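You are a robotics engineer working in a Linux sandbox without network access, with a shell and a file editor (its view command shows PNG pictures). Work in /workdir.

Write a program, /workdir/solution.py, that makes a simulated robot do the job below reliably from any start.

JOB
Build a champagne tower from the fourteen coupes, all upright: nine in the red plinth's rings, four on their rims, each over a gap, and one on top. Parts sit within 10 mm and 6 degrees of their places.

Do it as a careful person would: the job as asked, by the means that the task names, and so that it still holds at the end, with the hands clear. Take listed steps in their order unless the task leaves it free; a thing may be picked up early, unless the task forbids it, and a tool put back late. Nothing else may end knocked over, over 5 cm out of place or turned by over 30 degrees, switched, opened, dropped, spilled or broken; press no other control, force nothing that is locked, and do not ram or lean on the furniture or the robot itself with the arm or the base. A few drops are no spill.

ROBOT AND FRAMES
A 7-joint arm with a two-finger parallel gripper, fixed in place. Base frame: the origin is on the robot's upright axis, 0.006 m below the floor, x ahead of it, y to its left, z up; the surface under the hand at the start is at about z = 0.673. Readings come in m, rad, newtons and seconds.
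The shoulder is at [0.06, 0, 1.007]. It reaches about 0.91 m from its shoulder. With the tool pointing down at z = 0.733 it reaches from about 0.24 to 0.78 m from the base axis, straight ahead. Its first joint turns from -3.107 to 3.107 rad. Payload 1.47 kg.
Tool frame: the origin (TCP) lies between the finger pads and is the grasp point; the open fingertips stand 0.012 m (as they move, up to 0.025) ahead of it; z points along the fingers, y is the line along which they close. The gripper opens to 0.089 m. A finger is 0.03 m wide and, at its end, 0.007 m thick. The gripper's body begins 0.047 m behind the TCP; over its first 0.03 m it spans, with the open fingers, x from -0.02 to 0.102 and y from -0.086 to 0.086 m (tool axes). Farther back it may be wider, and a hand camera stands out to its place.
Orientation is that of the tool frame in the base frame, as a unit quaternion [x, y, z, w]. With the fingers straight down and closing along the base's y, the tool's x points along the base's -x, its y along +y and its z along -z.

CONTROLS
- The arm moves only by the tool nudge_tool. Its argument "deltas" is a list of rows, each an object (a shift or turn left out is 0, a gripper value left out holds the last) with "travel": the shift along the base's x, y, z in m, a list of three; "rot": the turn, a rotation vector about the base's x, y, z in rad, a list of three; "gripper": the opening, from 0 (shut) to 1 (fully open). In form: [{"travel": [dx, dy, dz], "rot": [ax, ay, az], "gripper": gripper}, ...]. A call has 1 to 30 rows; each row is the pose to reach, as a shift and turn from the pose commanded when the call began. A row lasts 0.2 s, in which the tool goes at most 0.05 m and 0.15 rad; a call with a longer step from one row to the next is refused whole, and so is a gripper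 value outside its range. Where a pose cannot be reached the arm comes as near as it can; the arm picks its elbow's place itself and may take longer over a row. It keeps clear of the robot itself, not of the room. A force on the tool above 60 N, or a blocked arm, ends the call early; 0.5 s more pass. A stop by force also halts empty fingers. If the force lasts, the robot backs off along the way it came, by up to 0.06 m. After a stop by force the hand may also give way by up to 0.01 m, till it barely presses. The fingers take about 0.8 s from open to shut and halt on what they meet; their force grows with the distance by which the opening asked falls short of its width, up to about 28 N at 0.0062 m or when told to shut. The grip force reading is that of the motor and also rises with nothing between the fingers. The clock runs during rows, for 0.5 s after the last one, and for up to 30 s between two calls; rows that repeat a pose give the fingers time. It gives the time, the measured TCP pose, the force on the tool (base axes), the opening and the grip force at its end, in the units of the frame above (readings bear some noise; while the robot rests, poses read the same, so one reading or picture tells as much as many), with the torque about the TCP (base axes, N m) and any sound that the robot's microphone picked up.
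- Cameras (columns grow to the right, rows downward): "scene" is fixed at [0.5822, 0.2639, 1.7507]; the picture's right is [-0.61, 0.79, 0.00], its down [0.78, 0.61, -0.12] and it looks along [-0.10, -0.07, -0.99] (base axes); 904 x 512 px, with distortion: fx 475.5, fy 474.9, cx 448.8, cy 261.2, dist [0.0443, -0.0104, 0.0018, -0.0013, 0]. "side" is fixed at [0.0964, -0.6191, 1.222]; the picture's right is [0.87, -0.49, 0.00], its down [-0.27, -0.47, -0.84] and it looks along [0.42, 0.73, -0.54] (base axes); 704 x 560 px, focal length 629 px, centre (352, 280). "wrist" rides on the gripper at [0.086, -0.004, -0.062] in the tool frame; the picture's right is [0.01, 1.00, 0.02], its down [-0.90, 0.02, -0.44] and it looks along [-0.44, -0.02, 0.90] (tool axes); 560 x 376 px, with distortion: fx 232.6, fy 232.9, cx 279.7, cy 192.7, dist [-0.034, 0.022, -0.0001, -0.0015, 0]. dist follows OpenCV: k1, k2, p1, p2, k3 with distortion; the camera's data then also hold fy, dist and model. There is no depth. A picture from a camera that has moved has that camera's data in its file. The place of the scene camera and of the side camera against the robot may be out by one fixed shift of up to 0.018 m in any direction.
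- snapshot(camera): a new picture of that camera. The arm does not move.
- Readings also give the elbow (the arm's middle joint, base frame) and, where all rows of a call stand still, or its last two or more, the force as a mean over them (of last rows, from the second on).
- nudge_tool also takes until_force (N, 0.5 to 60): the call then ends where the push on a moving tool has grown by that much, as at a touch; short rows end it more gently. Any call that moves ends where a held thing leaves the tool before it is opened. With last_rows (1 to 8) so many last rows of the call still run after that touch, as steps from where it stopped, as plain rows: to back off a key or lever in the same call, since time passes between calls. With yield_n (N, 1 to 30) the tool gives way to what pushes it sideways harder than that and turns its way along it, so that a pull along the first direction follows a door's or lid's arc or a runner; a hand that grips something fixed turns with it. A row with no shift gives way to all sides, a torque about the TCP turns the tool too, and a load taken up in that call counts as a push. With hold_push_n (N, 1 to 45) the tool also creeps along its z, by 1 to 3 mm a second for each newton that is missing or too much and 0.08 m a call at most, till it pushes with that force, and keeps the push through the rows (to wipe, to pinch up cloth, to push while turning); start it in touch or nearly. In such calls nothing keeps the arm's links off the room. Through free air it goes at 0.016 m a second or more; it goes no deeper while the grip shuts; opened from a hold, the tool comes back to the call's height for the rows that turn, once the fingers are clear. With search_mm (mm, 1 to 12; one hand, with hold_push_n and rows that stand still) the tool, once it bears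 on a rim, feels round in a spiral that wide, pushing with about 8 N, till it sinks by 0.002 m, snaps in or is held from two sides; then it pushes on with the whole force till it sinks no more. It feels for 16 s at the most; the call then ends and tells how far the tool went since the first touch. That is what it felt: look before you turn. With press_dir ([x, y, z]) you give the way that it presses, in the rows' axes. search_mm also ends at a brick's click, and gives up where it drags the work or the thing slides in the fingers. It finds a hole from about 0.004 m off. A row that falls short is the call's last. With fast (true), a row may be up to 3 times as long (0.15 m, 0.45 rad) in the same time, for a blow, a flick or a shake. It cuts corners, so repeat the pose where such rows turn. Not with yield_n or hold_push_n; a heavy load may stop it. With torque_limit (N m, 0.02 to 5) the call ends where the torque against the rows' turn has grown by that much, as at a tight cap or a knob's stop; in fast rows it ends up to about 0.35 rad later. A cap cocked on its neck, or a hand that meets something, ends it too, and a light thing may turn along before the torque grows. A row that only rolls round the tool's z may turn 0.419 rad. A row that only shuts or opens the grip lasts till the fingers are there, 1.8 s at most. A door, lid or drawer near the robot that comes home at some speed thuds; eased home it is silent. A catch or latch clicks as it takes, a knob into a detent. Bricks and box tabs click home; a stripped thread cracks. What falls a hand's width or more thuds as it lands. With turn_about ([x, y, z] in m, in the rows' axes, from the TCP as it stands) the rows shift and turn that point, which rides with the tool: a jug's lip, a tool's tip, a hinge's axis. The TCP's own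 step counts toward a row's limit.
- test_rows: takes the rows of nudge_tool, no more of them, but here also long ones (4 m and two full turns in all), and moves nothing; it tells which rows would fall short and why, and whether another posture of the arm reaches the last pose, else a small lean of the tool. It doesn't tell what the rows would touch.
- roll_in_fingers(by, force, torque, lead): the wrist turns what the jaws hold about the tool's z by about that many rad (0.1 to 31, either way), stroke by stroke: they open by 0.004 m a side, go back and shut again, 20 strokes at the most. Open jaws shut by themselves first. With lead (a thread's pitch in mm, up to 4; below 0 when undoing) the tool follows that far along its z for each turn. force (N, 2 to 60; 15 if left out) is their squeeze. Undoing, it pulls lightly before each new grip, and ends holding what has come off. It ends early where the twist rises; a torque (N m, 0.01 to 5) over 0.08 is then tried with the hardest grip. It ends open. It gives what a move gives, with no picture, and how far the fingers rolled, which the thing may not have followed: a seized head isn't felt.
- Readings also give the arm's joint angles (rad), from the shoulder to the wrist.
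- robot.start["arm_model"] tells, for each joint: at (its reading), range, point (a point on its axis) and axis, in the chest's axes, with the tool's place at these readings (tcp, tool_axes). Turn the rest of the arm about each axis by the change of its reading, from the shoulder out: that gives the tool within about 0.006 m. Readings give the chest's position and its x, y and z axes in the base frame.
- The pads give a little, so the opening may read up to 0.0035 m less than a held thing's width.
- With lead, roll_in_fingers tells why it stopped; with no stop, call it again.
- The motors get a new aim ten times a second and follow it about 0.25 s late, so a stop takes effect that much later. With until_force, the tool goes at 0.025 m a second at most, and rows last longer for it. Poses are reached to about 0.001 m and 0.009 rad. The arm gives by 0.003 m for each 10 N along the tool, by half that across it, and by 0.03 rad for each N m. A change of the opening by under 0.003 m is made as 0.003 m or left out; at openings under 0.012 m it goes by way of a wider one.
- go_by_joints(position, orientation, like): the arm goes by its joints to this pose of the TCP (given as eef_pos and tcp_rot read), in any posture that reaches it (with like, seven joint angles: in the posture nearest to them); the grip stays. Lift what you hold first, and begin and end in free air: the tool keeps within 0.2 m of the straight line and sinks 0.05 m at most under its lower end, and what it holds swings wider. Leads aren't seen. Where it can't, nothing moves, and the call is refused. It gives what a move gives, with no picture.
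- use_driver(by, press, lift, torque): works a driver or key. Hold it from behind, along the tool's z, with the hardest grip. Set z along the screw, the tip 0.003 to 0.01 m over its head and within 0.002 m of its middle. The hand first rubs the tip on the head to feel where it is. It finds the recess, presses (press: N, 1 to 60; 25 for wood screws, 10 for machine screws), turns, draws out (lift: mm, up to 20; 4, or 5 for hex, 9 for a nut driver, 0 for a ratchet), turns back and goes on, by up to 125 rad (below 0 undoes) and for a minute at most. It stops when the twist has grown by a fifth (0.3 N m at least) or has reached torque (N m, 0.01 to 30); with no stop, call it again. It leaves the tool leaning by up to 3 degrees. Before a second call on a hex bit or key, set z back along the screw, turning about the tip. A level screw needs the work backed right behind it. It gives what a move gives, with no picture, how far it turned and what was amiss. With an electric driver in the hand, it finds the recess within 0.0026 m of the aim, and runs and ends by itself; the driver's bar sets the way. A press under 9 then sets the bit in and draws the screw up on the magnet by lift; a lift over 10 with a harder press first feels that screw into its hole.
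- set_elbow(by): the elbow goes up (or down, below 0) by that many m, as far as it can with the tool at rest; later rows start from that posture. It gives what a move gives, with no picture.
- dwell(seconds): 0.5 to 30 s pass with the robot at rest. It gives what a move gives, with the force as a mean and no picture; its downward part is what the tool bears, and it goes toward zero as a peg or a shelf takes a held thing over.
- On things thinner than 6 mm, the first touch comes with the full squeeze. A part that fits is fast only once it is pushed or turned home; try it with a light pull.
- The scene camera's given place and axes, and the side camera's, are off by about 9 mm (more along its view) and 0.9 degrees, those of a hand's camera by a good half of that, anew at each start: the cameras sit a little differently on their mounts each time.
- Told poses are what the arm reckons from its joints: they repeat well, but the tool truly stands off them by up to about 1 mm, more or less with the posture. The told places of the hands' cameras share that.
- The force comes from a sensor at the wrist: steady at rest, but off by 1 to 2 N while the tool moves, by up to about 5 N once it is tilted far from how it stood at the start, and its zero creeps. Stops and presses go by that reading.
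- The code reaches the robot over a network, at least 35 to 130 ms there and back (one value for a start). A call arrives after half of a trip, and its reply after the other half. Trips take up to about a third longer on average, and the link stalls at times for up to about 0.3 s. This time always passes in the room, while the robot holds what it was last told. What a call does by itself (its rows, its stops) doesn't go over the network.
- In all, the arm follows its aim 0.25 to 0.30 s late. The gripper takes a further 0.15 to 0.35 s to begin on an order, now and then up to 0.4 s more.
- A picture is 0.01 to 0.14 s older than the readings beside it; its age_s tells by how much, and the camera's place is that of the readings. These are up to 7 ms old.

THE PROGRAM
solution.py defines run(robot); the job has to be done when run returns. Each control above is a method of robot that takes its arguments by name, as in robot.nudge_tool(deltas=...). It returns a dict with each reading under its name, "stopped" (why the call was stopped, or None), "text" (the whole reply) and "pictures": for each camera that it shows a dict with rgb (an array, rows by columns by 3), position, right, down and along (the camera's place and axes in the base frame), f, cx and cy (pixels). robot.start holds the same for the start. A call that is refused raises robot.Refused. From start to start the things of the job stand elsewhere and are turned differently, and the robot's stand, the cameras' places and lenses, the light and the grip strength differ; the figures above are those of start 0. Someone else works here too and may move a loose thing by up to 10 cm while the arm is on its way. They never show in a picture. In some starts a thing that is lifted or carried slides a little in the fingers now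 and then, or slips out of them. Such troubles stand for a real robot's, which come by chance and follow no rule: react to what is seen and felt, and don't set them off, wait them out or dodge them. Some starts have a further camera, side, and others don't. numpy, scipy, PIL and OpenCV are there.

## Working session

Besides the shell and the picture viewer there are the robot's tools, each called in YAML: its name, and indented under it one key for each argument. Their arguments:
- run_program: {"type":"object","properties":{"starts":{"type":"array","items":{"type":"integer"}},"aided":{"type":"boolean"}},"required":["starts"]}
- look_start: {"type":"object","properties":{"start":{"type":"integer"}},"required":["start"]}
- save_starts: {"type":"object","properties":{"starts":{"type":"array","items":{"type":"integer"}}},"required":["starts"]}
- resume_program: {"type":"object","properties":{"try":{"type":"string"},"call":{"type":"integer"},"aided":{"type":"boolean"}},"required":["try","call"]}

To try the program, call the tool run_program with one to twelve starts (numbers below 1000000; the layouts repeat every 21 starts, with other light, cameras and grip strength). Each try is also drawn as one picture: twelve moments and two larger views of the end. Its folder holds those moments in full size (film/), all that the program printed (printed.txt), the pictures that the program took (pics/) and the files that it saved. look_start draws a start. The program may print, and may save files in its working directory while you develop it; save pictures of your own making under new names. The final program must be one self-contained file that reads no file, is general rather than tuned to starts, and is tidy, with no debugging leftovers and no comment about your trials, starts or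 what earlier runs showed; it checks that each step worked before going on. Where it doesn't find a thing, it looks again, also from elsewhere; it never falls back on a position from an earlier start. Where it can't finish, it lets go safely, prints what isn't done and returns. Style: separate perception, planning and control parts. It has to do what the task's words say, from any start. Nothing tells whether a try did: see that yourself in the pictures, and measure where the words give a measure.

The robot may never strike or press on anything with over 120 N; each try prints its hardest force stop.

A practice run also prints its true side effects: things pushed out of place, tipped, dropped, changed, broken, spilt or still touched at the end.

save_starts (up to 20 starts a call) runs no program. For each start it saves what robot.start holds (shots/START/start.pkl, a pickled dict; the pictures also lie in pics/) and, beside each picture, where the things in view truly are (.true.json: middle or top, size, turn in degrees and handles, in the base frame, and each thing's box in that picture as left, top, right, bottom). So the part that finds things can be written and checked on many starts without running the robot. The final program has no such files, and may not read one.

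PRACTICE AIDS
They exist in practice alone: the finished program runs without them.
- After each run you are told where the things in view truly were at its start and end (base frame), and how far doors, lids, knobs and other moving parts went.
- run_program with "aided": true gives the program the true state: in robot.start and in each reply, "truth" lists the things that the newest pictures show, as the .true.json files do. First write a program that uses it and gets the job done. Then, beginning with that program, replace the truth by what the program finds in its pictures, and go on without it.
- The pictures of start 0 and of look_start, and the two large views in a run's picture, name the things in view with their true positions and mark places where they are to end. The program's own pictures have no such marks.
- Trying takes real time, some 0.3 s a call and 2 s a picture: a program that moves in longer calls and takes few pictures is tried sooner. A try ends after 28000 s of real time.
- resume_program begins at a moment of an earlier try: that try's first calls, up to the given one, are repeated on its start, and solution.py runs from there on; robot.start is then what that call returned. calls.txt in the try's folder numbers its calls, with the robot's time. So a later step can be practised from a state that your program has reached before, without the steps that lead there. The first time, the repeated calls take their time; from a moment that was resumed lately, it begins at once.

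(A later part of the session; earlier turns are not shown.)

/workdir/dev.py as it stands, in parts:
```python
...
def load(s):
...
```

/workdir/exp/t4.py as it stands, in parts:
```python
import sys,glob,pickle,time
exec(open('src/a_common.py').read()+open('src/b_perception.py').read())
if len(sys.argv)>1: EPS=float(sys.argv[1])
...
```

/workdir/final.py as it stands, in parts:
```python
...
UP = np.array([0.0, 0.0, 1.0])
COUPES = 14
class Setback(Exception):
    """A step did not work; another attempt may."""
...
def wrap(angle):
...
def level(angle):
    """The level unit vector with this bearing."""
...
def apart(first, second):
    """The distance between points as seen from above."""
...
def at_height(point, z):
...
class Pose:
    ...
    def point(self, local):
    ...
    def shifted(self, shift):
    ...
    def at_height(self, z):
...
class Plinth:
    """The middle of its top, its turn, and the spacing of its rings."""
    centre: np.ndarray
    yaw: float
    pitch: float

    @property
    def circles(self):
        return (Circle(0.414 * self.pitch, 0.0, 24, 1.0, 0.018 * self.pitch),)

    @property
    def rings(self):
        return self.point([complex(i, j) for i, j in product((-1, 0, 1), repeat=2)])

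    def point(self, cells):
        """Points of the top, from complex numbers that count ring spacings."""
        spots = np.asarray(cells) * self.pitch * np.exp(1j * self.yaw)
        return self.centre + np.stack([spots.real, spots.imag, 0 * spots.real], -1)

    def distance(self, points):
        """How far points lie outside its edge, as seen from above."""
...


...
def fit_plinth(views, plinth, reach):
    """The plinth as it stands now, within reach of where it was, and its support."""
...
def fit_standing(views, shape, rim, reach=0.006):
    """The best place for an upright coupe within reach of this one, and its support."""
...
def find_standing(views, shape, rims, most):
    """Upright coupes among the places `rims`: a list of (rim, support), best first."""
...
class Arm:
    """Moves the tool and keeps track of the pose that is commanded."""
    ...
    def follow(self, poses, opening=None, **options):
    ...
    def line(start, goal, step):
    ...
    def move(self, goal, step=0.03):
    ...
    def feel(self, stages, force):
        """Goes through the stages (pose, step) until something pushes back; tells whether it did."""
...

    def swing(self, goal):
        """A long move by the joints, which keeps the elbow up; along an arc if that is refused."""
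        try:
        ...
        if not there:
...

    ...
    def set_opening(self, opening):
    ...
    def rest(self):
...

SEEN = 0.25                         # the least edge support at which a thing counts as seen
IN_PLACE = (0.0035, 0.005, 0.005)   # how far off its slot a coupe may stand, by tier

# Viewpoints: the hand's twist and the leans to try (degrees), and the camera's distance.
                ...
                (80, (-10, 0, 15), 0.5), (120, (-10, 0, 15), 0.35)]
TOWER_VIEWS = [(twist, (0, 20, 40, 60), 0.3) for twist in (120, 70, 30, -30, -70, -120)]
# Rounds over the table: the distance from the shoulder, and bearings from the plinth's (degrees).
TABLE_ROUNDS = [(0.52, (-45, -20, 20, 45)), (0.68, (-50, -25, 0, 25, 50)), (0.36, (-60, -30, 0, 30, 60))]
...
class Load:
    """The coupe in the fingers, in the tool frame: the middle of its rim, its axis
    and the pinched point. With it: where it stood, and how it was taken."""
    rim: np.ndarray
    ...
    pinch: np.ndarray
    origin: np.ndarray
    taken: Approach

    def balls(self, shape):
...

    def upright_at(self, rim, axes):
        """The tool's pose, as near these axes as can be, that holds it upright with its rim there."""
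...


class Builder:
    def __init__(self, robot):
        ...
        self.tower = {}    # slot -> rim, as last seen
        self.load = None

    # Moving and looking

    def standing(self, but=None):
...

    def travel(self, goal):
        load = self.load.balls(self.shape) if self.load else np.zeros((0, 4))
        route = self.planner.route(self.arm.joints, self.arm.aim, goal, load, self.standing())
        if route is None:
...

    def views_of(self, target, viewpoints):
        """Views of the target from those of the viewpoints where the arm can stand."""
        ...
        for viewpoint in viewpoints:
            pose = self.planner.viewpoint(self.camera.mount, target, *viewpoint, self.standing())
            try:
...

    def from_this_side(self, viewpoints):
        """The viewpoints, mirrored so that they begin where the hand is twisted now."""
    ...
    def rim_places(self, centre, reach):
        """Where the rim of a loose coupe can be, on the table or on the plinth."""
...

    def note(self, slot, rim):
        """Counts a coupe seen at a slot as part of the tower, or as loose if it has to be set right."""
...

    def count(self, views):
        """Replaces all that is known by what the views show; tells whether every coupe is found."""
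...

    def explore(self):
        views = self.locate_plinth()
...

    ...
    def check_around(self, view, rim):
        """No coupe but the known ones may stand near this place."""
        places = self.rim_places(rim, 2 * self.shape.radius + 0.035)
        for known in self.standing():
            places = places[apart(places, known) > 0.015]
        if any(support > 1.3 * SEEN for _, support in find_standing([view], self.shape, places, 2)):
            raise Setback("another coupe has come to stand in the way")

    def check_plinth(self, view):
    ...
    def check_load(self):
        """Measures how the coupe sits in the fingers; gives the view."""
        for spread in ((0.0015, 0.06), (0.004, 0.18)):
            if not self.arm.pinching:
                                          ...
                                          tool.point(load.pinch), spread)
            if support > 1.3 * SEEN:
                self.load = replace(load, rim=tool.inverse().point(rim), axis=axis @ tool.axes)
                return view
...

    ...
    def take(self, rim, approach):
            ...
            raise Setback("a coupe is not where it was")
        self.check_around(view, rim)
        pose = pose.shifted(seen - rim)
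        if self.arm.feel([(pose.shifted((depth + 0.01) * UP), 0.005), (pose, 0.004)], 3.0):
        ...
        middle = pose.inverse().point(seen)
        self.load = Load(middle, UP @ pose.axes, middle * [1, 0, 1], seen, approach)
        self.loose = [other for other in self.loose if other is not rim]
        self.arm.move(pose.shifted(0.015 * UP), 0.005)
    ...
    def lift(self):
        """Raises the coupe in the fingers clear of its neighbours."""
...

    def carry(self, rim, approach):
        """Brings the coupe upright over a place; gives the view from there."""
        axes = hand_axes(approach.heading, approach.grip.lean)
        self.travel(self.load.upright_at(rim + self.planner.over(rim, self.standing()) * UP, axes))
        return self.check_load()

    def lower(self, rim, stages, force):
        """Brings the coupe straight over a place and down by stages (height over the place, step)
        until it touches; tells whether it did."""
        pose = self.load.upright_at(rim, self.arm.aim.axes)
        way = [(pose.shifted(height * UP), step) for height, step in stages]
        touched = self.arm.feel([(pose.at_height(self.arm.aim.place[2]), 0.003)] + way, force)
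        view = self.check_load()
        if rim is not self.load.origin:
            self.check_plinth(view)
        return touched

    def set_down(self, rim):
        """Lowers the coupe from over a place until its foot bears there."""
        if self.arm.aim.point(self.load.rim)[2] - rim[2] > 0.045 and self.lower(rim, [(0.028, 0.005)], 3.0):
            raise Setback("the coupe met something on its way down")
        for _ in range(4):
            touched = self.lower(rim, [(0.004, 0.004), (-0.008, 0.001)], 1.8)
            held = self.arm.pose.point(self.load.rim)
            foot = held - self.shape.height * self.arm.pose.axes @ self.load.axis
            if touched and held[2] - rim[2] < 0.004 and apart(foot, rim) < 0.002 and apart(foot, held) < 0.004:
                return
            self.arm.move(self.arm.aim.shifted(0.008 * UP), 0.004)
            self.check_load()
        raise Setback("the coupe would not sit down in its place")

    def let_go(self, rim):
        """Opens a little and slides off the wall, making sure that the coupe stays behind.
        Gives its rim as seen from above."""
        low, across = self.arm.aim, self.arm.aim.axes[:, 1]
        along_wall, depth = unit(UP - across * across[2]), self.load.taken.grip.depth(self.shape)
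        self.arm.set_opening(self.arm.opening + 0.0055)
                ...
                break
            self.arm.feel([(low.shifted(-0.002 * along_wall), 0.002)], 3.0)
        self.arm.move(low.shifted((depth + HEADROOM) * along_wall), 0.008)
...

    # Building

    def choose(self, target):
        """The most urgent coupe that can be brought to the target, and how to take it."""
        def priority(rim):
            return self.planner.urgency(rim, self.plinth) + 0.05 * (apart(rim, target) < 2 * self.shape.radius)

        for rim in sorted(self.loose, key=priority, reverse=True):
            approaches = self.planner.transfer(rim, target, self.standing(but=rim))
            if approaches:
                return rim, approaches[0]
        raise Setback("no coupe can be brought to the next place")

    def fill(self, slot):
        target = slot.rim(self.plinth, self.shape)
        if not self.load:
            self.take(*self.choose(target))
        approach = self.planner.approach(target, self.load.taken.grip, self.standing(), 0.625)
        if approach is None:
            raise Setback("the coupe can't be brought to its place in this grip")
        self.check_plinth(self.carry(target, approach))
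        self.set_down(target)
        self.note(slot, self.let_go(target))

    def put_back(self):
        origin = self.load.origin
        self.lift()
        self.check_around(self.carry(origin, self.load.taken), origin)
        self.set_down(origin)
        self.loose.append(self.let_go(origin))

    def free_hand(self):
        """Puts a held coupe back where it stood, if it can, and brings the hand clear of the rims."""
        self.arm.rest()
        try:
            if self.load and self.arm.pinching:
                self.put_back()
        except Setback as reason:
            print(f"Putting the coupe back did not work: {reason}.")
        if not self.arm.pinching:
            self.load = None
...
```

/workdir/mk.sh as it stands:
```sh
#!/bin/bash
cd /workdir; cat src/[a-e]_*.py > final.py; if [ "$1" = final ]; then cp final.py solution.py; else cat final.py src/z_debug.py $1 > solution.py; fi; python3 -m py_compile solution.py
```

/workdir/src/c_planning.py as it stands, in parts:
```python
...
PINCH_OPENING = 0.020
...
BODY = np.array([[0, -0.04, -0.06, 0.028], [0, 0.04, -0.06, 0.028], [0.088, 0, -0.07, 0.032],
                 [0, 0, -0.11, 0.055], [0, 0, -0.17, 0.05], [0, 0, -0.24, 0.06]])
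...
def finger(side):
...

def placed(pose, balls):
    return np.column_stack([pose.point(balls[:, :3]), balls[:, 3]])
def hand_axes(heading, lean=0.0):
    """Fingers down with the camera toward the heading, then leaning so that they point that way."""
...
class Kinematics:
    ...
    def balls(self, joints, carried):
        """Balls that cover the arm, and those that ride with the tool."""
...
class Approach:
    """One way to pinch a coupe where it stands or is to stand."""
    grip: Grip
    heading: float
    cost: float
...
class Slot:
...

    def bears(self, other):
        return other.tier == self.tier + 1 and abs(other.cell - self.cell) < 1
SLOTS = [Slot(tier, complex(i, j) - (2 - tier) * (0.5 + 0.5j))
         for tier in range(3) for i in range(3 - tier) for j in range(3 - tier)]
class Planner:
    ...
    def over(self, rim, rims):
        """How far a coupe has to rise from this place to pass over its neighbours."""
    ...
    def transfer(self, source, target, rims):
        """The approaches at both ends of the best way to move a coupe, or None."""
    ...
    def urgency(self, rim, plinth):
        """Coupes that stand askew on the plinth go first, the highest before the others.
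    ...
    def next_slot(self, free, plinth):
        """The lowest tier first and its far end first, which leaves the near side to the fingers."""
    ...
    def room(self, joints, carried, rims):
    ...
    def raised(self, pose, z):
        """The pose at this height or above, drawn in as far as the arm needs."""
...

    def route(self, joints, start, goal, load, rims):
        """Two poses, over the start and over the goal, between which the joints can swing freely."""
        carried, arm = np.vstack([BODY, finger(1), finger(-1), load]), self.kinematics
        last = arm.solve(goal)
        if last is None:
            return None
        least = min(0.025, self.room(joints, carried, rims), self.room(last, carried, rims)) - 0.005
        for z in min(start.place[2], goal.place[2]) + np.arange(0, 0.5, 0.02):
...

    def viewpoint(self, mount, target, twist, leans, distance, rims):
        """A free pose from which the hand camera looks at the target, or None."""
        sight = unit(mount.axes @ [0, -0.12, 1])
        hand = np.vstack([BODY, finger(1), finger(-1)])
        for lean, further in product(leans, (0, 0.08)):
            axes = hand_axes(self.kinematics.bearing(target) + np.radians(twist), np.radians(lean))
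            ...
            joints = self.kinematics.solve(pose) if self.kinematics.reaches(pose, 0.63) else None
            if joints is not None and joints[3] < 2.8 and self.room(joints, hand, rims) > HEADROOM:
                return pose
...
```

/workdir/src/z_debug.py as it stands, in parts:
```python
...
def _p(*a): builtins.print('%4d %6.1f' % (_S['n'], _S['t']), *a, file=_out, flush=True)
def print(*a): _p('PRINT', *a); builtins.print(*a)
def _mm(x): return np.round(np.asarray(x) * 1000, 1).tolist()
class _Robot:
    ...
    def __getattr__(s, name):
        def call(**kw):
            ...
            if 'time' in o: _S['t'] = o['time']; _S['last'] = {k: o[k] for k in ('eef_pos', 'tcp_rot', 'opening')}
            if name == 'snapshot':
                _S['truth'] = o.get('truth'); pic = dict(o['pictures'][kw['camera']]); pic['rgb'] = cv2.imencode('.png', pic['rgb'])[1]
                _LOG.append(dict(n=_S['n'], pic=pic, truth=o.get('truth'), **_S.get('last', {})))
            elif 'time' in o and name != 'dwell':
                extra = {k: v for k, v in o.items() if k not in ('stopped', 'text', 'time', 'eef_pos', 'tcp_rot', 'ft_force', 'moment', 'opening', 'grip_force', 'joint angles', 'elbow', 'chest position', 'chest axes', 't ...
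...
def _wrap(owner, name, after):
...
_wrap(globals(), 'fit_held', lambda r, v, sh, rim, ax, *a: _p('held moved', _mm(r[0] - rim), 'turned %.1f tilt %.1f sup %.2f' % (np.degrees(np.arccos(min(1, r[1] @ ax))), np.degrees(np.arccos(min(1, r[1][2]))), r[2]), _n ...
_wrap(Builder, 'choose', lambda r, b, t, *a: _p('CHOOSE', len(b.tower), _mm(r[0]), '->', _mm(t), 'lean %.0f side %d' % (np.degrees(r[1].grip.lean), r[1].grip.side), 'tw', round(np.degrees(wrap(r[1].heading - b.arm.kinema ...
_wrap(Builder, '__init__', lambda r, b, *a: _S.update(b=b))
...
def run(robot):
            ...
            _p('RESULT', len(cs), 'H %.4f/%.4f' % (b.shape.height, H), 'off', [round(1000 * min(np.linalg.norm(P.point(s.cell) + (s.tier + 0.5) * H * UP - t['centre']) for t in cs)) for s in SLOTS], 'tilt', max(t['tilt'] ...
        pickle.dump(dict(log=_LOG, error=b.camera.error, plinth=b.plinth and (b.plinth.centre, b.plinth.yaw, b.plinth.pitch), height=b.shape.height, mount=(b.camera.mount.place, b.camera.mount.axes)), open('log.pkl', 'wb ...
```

```bash
cd /workdir && cp -r src src_v2 && python3 - <<'EOF'
import re
def sub(path, old, new):
    s = open(path).read(); assert s.count(old) == 1, (path, old, s.count(old)); open(path, 'w').write(s.replace(old, new))
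sub('src/d_control.py', '''    def swing(self, goal):''', '''    def weigh(self, pose):
        """The upward force on the tool once it rests at this pose."""
        self.follow([pose] * 4)
        return self.reading.get("mean force", self.reading["ft_force"])[2]

    def touch_down(self, depth, step=0.00035):
        """Sinks by tiny steps until something takes over a part of the load's weight; tells whether it did."""
        forces = [self.weigh(self.aim)]
        for _ in range(round(depth / step)):
            limit = np.median(forces) + 0.4
            forces.append(self.weigh(self.aim.shifted(-step * UP)))
            if forces[-1] > limit and self.weigh(self.aim) > limit:
                return True
        return False

    def swing(self, goal):''')
sub('src/c_planning.py', '''    def bears(self, other):''', '''    def holds(self, rim, plinth, shape, bearing):
        """Whether a coupe stands well enough: well enough to build on, or, if it bears others, to be left there."""
        if bearing:
            return apart(rim, plinth.point(self.cell)) < 0.0087
        return apart(rim, self.rim(plinth, shape)) < (0.0035, 0.0045, 0.007)[self.tier]

    def bears(self, other):''')
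p = 'src/e_task.py'
sub(p, '''SEEN = 0.25                         # the least edge support at which a thing counts as seen
IN_PLACE = (0.0035, 0.005, 0.005)   # how far off its slot a coupe may stand, by tier
''', '''SEEN = 0.25   # the least edge support at which a thing counts as seen
''')
sub(p, '''    and the pinched point. With it: where it stood, and how it was taken."""''', '''    and the pinched point; and the grip by which it was taken."""''')
sub(p, '''    origin: np.ndarray
    taken: Approach
''', '''    grip: Grip
''')
sub(p, '''        self.load = None

    # Moving''', '''        self.spots = []    # rims of the coupes that were taken from the table
        self.load = None

    # Moving''')
s = open(p).read()
a, b = s.index('    def note(self'), s.index('    def explore(self')
s = s[:a] + '''    def note(self, slot, rim, bearing=False):
        """Counts a coupe seen at a slot as part of the tower, or as loose if it has to be moved again."""
        borne = all(other in self.tower for other in SLOTS if other.bears(slot))
        if borne and slot.holds(rim, self.plinth, self.shape, bearing):
            self.tower[slot] = rim
        else:
            self.loose.append(rim)

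    def read_tower(self, views):
        """Replaces all that is known by what the views show on the plinth."""
        plinth, support = fit_plinth(views, self.plinth, 0.16)
        if support > SEEN:
            self.plinth = plinth
        seen, bearing = {}, set()
        for slot in reversed(SLOTS):
            place = slot.rim(self.plinth, self.shape)
            rim, support = fit_standing(views, self.shape, place, 0.02)
            if support > SEEN or slot in bearing or (slot in self.tower and support > 0.7 * SEEN):
                seen[slot] = rim if support > 0.7 * SEEN else place
                bearing.update(other for other in SLOTS if other.bears(slot))
        self.tower, self.loose = {}, []
        for slot in reversed(seen):
            self.note(slot, seen[slot], slot in bearing)

    def read_table(self, views):
        """Adds the coupes that the views show anywhere else."""
        places = self.rim_places(self.plinth.centre, 0.85)
        for rim in self.loose:
            places = places[np.linalg.norm(places - rim, axis=1) > 1.8 * self.shape.radius]
        found = find_standing(views, self.shape, places, self.missing + 4)[:self.missing]
        self.loose += [rim for rim, support in found if support > SEEN]

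    def survey(self, views=()):
        """Looks at the tower, and over more and more of the table while coupes are missing."""
        arm = self.arm.kinematics
        top = max([rim[2] for rim in self.standing()] + [self.planner.floor])
        views = list(views) or self.views_of(at_height(self.plinth.centre, top - 0.07), self.from_this_side(TOWER_VIEWS))
        self.read_tower(views)
        for radius, bearings in TABLE_ROUNDS:
            if self.missing <= 0:
                return
            for way, bearing in product((self.arm.side, -self.arm.side), bearings):
                target = arm.shoulder + radius * level(arm.bearing(self.plinth.centre) + way * np.radians(bearing))
                views += self.views_of(at_height(target, self.plinth.centre[2]), [(way * 90, (0, 15), 0.43)])
            self.read_tower(views)
            self.read_table(views)

''' + s[b:]
open(p, 'w').write(s)
sub(p, '''    def travel(self, goal):''', '''    @property
    def missing(self):
        return max(0, COUPES - len(self.standing()) - bool(self.load))

    def travel(self, goal):''')
sub(p, "if self.missing <= 0:", "if not self.missing:")
sub(p, '''        places = self.rim_places(rim, 2 * self.shape.radius + 0.035)
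        for known in self.standing():
            places = places[apart(places, known) > 0.015]
        if any(support > 1.3 * SEEN for _, support in find_standing([view], self.shape, places, 2)):
            raise Setback("another coupe has come to stand in the way")
''', '''        reach = 2 * self.shape.radius + 0.035
        for other, support in find_standing([view], self.shape, self.rim_places(rim, 1.6 * reach), 6):
            known = any(apart(other, standing) < 0.015 for standing in self.standing())
            if not known and support > 1.3 * SEEN and apart(other, rim) < reach:
                raise Setback("another coupe has come to stand in the way")
''')
sub(p, "            if support > 1.3 * SEEN:\n                self.load", "            if support > least:\n                self.load")
sub(p, "for spread in ((0.0015, 0.06), (0.004, 0.18)):", "for spread, least in (((0.0015, 0.06), 1.3 * SEEN), ((0.004, 0.18), SEEN)):")
sub(p, '''        self.check_around(view, rim)
        pose = pose.shifted''', '''        on_table = self.plinth.distance(rim) > 0
        if on_table:
            self.check_around(view, rim)
        pose = pose.shifted''')
sub(p, '''middle * [1, 0, 1], seen, approach)
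''', '''middle * [1, 0, 1], approach.grip)
        self.spots += [seen] * int(on_table)
''')
s = open(p).read()
a, b = s.index('    def lower(self'), s.index('    def let_go(self')
s = s[:a] + '''    def lower(self, rim, stages, force):
        """Brings the coupe straight over a place and down by stages (height over the place, step);
        tells whether it met something."""
        pose = self.load.upright_at(rim, self.arm.aim.axes)
        way = [(pose.shifted(height * UP), step) for height, step in stages]
        return self.arm.feel([(pose.at_height(self.arm.aim.place[2]), 0.003)] + way, force)

    def set_down(self, rim):
        """Lowers the coupe from over a place until its foot just bears there."""
        def check():
            view = self.check_load()
            if self.plinth.distance(rim) < 0:
                self.check_plinth(view)

        if self.arm.aim.point(self.load.rim)[2] - rim[2] > 0.045:
            if self.lower(rim, [(0.028, 0.005)], 3.0):
                raise Setback("the coupe met something on its way down")
            check()
        for _ in range(4):
            touched = self.lower(rim, [(0.010, 0.004), (0.0045, 0.001)], 1.8) or self.arm.touch_down(0.011)
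            check()
            held = self.arm.pose.point(self.load.rim)
            foot = held - self.shape.height * self.arm.pose.axes @ self.load.axis
            if touched and held[2] - rim[2] < 0.004 and apart(foot, rim) < 0.002 and apart(foot, held) < 0.004:
                return
            self.arm.move(self.arm.aim.shifted(0.012 * UP), 0.004)
            self.check_load()
        raise Setback("the coupe would not sit down in its place")

''' + s[b:]
s = s.replace('self.load.taken.grip.depth', 'self.load.grip.depth').replace("self.arm.feel([(low.shifted(-0.002 * along_wall), 0.002)], 3.0)", "self.arm.feel([(low.shifted(-0.001 * along_wall), 0.002)], 2.0)")
a = s.index('    # Building')
s = s[:a] + '''    # Building

    def fetch(self, pairs):
        """Takes the first coupe among the pairs (coupe, place) that can be brought to its place."""
        for rim, place in pairs:
            approaches = self.planner.transfer(rim, place, self.standing(but=rim))
            if approaches:
                return self.take(rim, approaches[0])
        raise Setback("no coupe can be brought to the next place")

    def deliverable(self, places):
        """The first of the places to which the held coupe can be brought, and how."""
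        for place in places:
            approach = self.planner.approach(place, self.load.grip, self.standing(), 0.625)
            approach = approach or self.planner.approach(place, self.load.grip, self.standing(), 0.642)
            if approach:
                return place, approach
        raise Setback("the coupe can't be brought to a place in this grip")

    def free_spots(self):
        """Places on the table that are known to be free, the handiest first."""
        free = [spot for spot in self.spots if self.plinth.distance(spot) > self.shape.radius
                and all(apart(spot, rim) > 2.3 * self.shape.radius for rim in self.standing())]
        return sorted(free, key=lambda spot: self.planner.urgency(spot, self.plinth))

    def put_aside(self):
        spot, approach = self.deliverable(self.free_spots())
        self.lift()
        self.check_around(self.carry(spot, approach), spot)
        self.set_down(spot)
        self.loose.append(self.let_go(spot))

    def fill(self, slot):
        """Brings a coupe to the slot; but first takes off those that are in each other's way on the plinth."""
        target = slot.rim(self.plinth, self.shape)
        queue = sorted(self.loose, key=lambda rim: -self.planner.urgency(rim, self.plinth))
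        crowded = sum(self.plinth.distance(rim) < 0 for rim in queue) + bool(self.load) > 1
        if not self.load:
            self.fetch(product(queue[:1], self.free_spots()) if crowded else product(queue, [target]))
        if crowded:
            self.put_aside()
        else:
            self.check_plinth(self.carry(*self.deliverable([target])))
            self.set_down(target)
            self.note(slot, self.let_go(target))

    def back_off(self):
        """Brings the hand, with whatever it still holds, up and clear of the rims."""
        self.arm.rest()
        if not self.arm.pinching:
            self.load = None
        rise = self.planner.over(self.arm.aim.point(self.load.rim), self.standing()) if self.load else 0.06
        self.arm.follow(Arm.line(self.arm.aim, self.planner.raised(self.arm.aim, self.arm.aim.place[2] + rise), 0.01))

    def build(self):
        self.explore()
        setbacks = 0
        for _ in range(4 * COUPES):
            free = [slot for slot in SLOTS if slot not in self.tower]
            if not free:
                return
            slot = self.planner.next_slot(free, self.plinth)
            try:
                self.fill(slot)
                setbacks = 0
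                if any(other.tier == slot.tier and other not in self.tower for other in SLOTS):
                    continue
            except Setback as reason:
                setbacks += 1
                if setbacks > 3:
                    raise
                print(f"Looking again: {reason}.")
            self.back_off()
            self.survey()
        raise Setback("the coupes would not stay in their places")

    def give_up(self):
        """Stands a held coupe on the table by feel, and brings the hand clear."""
        self.back_off()
        if self.load:
            spot, approach = self.deliverable(self.free_spots())
            self.travel(self.hover(spot, approach))
            self.lower(spot, [(0.015, 0.004), (-0.01, 0.001)], 2.5)
            self.arm.set_opening(PINCH_OPENING)
            self.back_off()


def run(robot):
    builder = Builder(robot)
    try:
        builder.build()
        print("The tower stands.")
    except (Setback, robot.Refused) as reason:
        print(f"Not done: {COUPES - len(builder.tower)} coupes are not in the tower; {reason}.")
        try:
            builder.give_up()
        except (Setback, robot.Refused) as reason:
            print(f"Not done: the hand is not clear; {reason}.")
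'''
s = s.replace('''    def carry(self, rim, approach):
        """Brings the coupe upright over a place; gives the view from there."""
        axes = hand_axes(approach.heading, approach.grip.lean)
        self.travel(self.load.upright_at(rim + self.planner.over(rim, self.standing()) * UP, axes))
''', '''    def hover(self, rim, approach):
        """The pose that holds the coupe upright over a place, clear of the neighbours."""
        axes = hand_axes(approach.heading, approach.grip.lean)
        return self.load.upright_at(rim + self.planner.over(rim, self.standing()) * UP, axes)

    def carry(self, rim, approach):
        """Brings the coupe over a place; gives the view from there."""
        self.travel(self.hover(rim, approach))
''')
open(p, 'w').write(s)
sub('src/z_debug.py', "_wrap(Builder, 'choose', lambda r, b, t, *a: _p('CHOOSE', len(b.tower), _mm(r[0]), '->', _mm(t), 'lean %.0f side %d' % (np.degrees(r[1].grip.lean), r[1].grip.side), 'tw', round(np.degrees(wrap(r[1].heading - b.arm.kinematics.bearing(r[0])))), 'cost %.2f' % r[1].cost))",
"""_take = Builder.take
def _t(b, rim, ap):
    _p('CHOOSE', len(b.tower), _mm(rim), 'lean %.0f side %d' % (np.degrees(ap.grip.lean), ap.grip.side), 'tw', round(np.degrees(wrap(ap.heading - b.arm.kinematics.bearing(rim)))), 'cost %.2f' % ap.cost); return _take(b, rim, ap)
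Builder.take = _t
_td = Arm.touch_down
def _d(a, depth):
    _S['quiet'] = []; z = a.pose.place[2]
    try: r = _td(a, depth)
    finally: f = _S.pop('quiet')
    _p('TOUCH', r, 'sank %.1f' % (1000 * (z - a.pose.place[2])), np.round(np.array(f[-4:]) - np.median(f), 2).tolist()); return r
Arm.touch_down = _d""")
sub('src/z_debug.py', "            elif 'time' in o and name != 'dwell':", "            elif 'quiet' in _S and not o['stopped'] and 'heard' not in o: _S['quiet'].append(o['mean force'][2])\n            elif 'time' in o and name != 'dwell':")
sub('src/z_debug.py', "            if name == 'snapshot':", "            if 'time' in o: _S.setdefault('trace', []).append(dict(n=_S['n'], name=name, **{k: o.get(k) for k in ('time', 'eef_pos', 'tcp_rot', 'opening', 'truth', 'ft_force', 'moment')}))\n            if name == 'snapshot':")
sub('src/z_debug.py', "dict(log=_LOG,", "dict(log=_LOG, trace=_S.get('trace'),")
EOF
./mk.sh; sed -n '/def take/,/def lift/p' final.py
```

```text
    def take(self, rim, approach):
        pose = approach.grip.pose(rim, approach.heading, self.shape)
        depth = approach.grip.depth(self.shape)
        self.arm.set_opening(PINCH_OPENING)
        self.travel(pose.shifted((depth + HEADROOM) * UP))
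        view = self.camera.look()
        seen, support = fit_standing([view], self.shape, rim, 0.012)
        if support < SEEN or apart(seen, rim) > 0.006:
            raise Setback("a coupe is not where it was")
        on_table = self.plinth.distance(rim) > 0
        if on_table:
            self.check_around(view, rim)
        pose = pose.shifted(seen - rim)
        if self.arm.feel([(pose.shifted((depth + 0.01) * UP), 0.005), (pose, 0.004)], 3.0):
            raise Setback("the fingers met something on their way down")
        self.arm.set_opening(0.0)
        if not self.arm.pinching:
            raise Setback("the fingers did not close on the bowl's wall")
        middle = pose.inverse().point(seen)
        self.load = Load(middle, UP @ pose.axes, middle * [1, 0, 1], approach.grip)
        self.spots += [seen] * int(on_table)
        self.loose = [other for other in self.loose if other is not rim]
        self.arm.move(pose.shifted(0.015 * UP), 0.005)
        self.check_load()
        self.lift()

    def lift(self):
```

```bash
cd /workdir && cat > exp/ed.py <<'EOF'
def sub(path, old, new):
    path = {'a': 'src/a_common.py', 'b': 'src/b_perception.py', 'c': 'src/c_planning.py', 'd': 'src/d_control.py', 'e': 'src/e_task.py', 'z': 'src/z_debug.py'}.get(path, path)
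    s = open(path).read(); assert s.count(old) == 1, (path, old, s.count(old)); open(path, 'w').write(s.replace(old, new))
def between(path, a, b, new):
    path = {'a': 'src/a_common.py', 'b': 'src/b_perception.py', 'c': 'src/c_planning.py', 'd': 'src/d_control.py', 'e': 'src/e_task.py', 'z': 'src/z_debug.py'}.get(path, path)
    s = open(path).read(); assert s.count(a) == 1, a; i = s.index(a); j = s.index(b, i + 1) if b else len(s); open(path, 'w').write(s[:i] + new + s[j:])
EOF
python3 - <<'EOF'
import sys; sys.path.insert(0, 'exp')
from ed import *
sub('e', '''        if not self.arm.pinching:
            raise Setback("the fingers did not close''', '''        if not self.arm.pinching:
            self.arm.set_opening(max(PINCH_OPENING, self.arm.opening + 0.006))
            raise Setback("the fingers did not close''')
between('e', '    def survey(self', '    def explore(self', '''    def search_rounds(self, former):
        """Rounds of (target, viewpoints): over the table, and last at where missing coupes were seen before."""
        arm = self.arm.kinematics
        middle, ahead = at_height(arm.shoulder, self.plinth.centre[2]), arm.bearing(self.plinth.centre)
        for radius, bearings in TABLE_ROUNDS:
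            yield [(middle + radius * level(ahead + way * np.radians(bearing)), [(way * 90, (0, 15, 35), 0.43)])
                   for way, bearing in product((self.arm.side, -self.arm.side), bearings)]
        yield [(rim, CLOSE_VIEWS[1:-1]) for rim in former if not self.known(rim)]

    def survey(self, views=(), trust_table=False):
        """Looks at the tower, and over more and more of the table while coupes are missing."""
        former = [rim for rim in self.loose if self.plinth.distance(rim) > 0]
        top = max([rim[2] for rim in self.standing()] + [self.planner.floor])
        views = list(views) or self.views_of(at_height(self.plinth.centre, top - 0.07), self.from_this_side(CLOSE_VIEWS))
        self.read_tower(views)
        if trust_table:
            self.loose += former
        for targets in self.search_rounds(former):
            if not self.missing:
                return
            views += [view for target in targets for view in self.views_of(*target)]
            self.read_tower(views)
            self.read_table(views)

''')
sub('e', 'TOWER_VIEWS = ', 'CLOSE_VIEWS = ')
sub('e', '''    @property
    def missing''', '''    def known(self, place):
        return any(apart(place, rim) < 0.015 for rim in self.standing())

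    @property
    def carried(self):
        """Balls that cover the hand and what it holds."""
        return np.vstack([HAND] + ([self.load.balls(self.shape)] if self.load else []))

    @property
    def missing''')
sub('e', '''            known = any(apart(other, standing) < 0.015 for standing in self.standing())
            if not known and support > 1.3 * SEEN and apart(other, rim) < reach:''', '''            if support > 1.3 * SEEN and apart(other, rim) < reach and not self.known(other):''')
sub('e', '''        load = self.load.balls(self.shape) if self.load else np.zeros((0, 4))
        route = self.planner.route(self.arm.joints, self.arm.aim, goal, load, self.standing())''', '''        route = self.planner.route(self.arm.joints, self.arm.aim, goal, self.carried, self.standing())''')
sub('e', "target, *viewpoint, self.standing())", "target, *viewpoint, self.carried, self.standing())")
sub('c', '''def placed(pose, balls):''', '''HAND = np.vstack([BODY, finger(1), finger(-1)])


def placed(pose, balls):''')
sub('c', '''goal, load, rims):''', '''goal, carried, rims):''')
sub('c', '''        carried, arm = np.vstack([BODY, finger(1), finger(-1), load]), self.kinematics
''', '''        arm = self.kinematics
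''')
sub('c', "leans, distance, rims):", "leans, distance, carried, rims):")
sub('c', "        hand = np.vstack([BODY, finger(1), finger(-1)])\n", "")
sub('c', "self.room(joints, hand, rims)", "self.room(joints, carried, rims)")
between('e', '    def build(self', '    def give_up', '''    def recover(self):
        """Frees the hand and takes stock anew."""
        self.back_off()
        try:
            if self.load:
                self.put_aside()
        except Setback as reason:
            print(f"Putting the coupe aside did not work: {reason}.")
            self.back_off()
        self.survey()

    def build(self):
        self.explore()
        setbacks = 0
        for _ in range(4 * COUPES):
            free = [slot for slot in SLOTS if slot not in self.tower]
            if not free:
                return
            slot = self.planner.next_slot(free, self.plinth)
            try:
                self.fill(slot)
                setbacks = 0
                if all(other in self.tower for other in SLOTS if other.tier == slot.tier):
                    self.survey(trust_table=True)
            except Setback as reason:
                setbacks += 1
                if setbacks > 3:
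                    raise
                print(f"Looking again: {reason}.")
                self.recover()
        raise Setback("the coupes would not stay in their places")

''')
EOF
./mk.sh; python3 -m pyflakes final.py 2>&1 | head
```

```text
python3.13: No module named pyflakes
```

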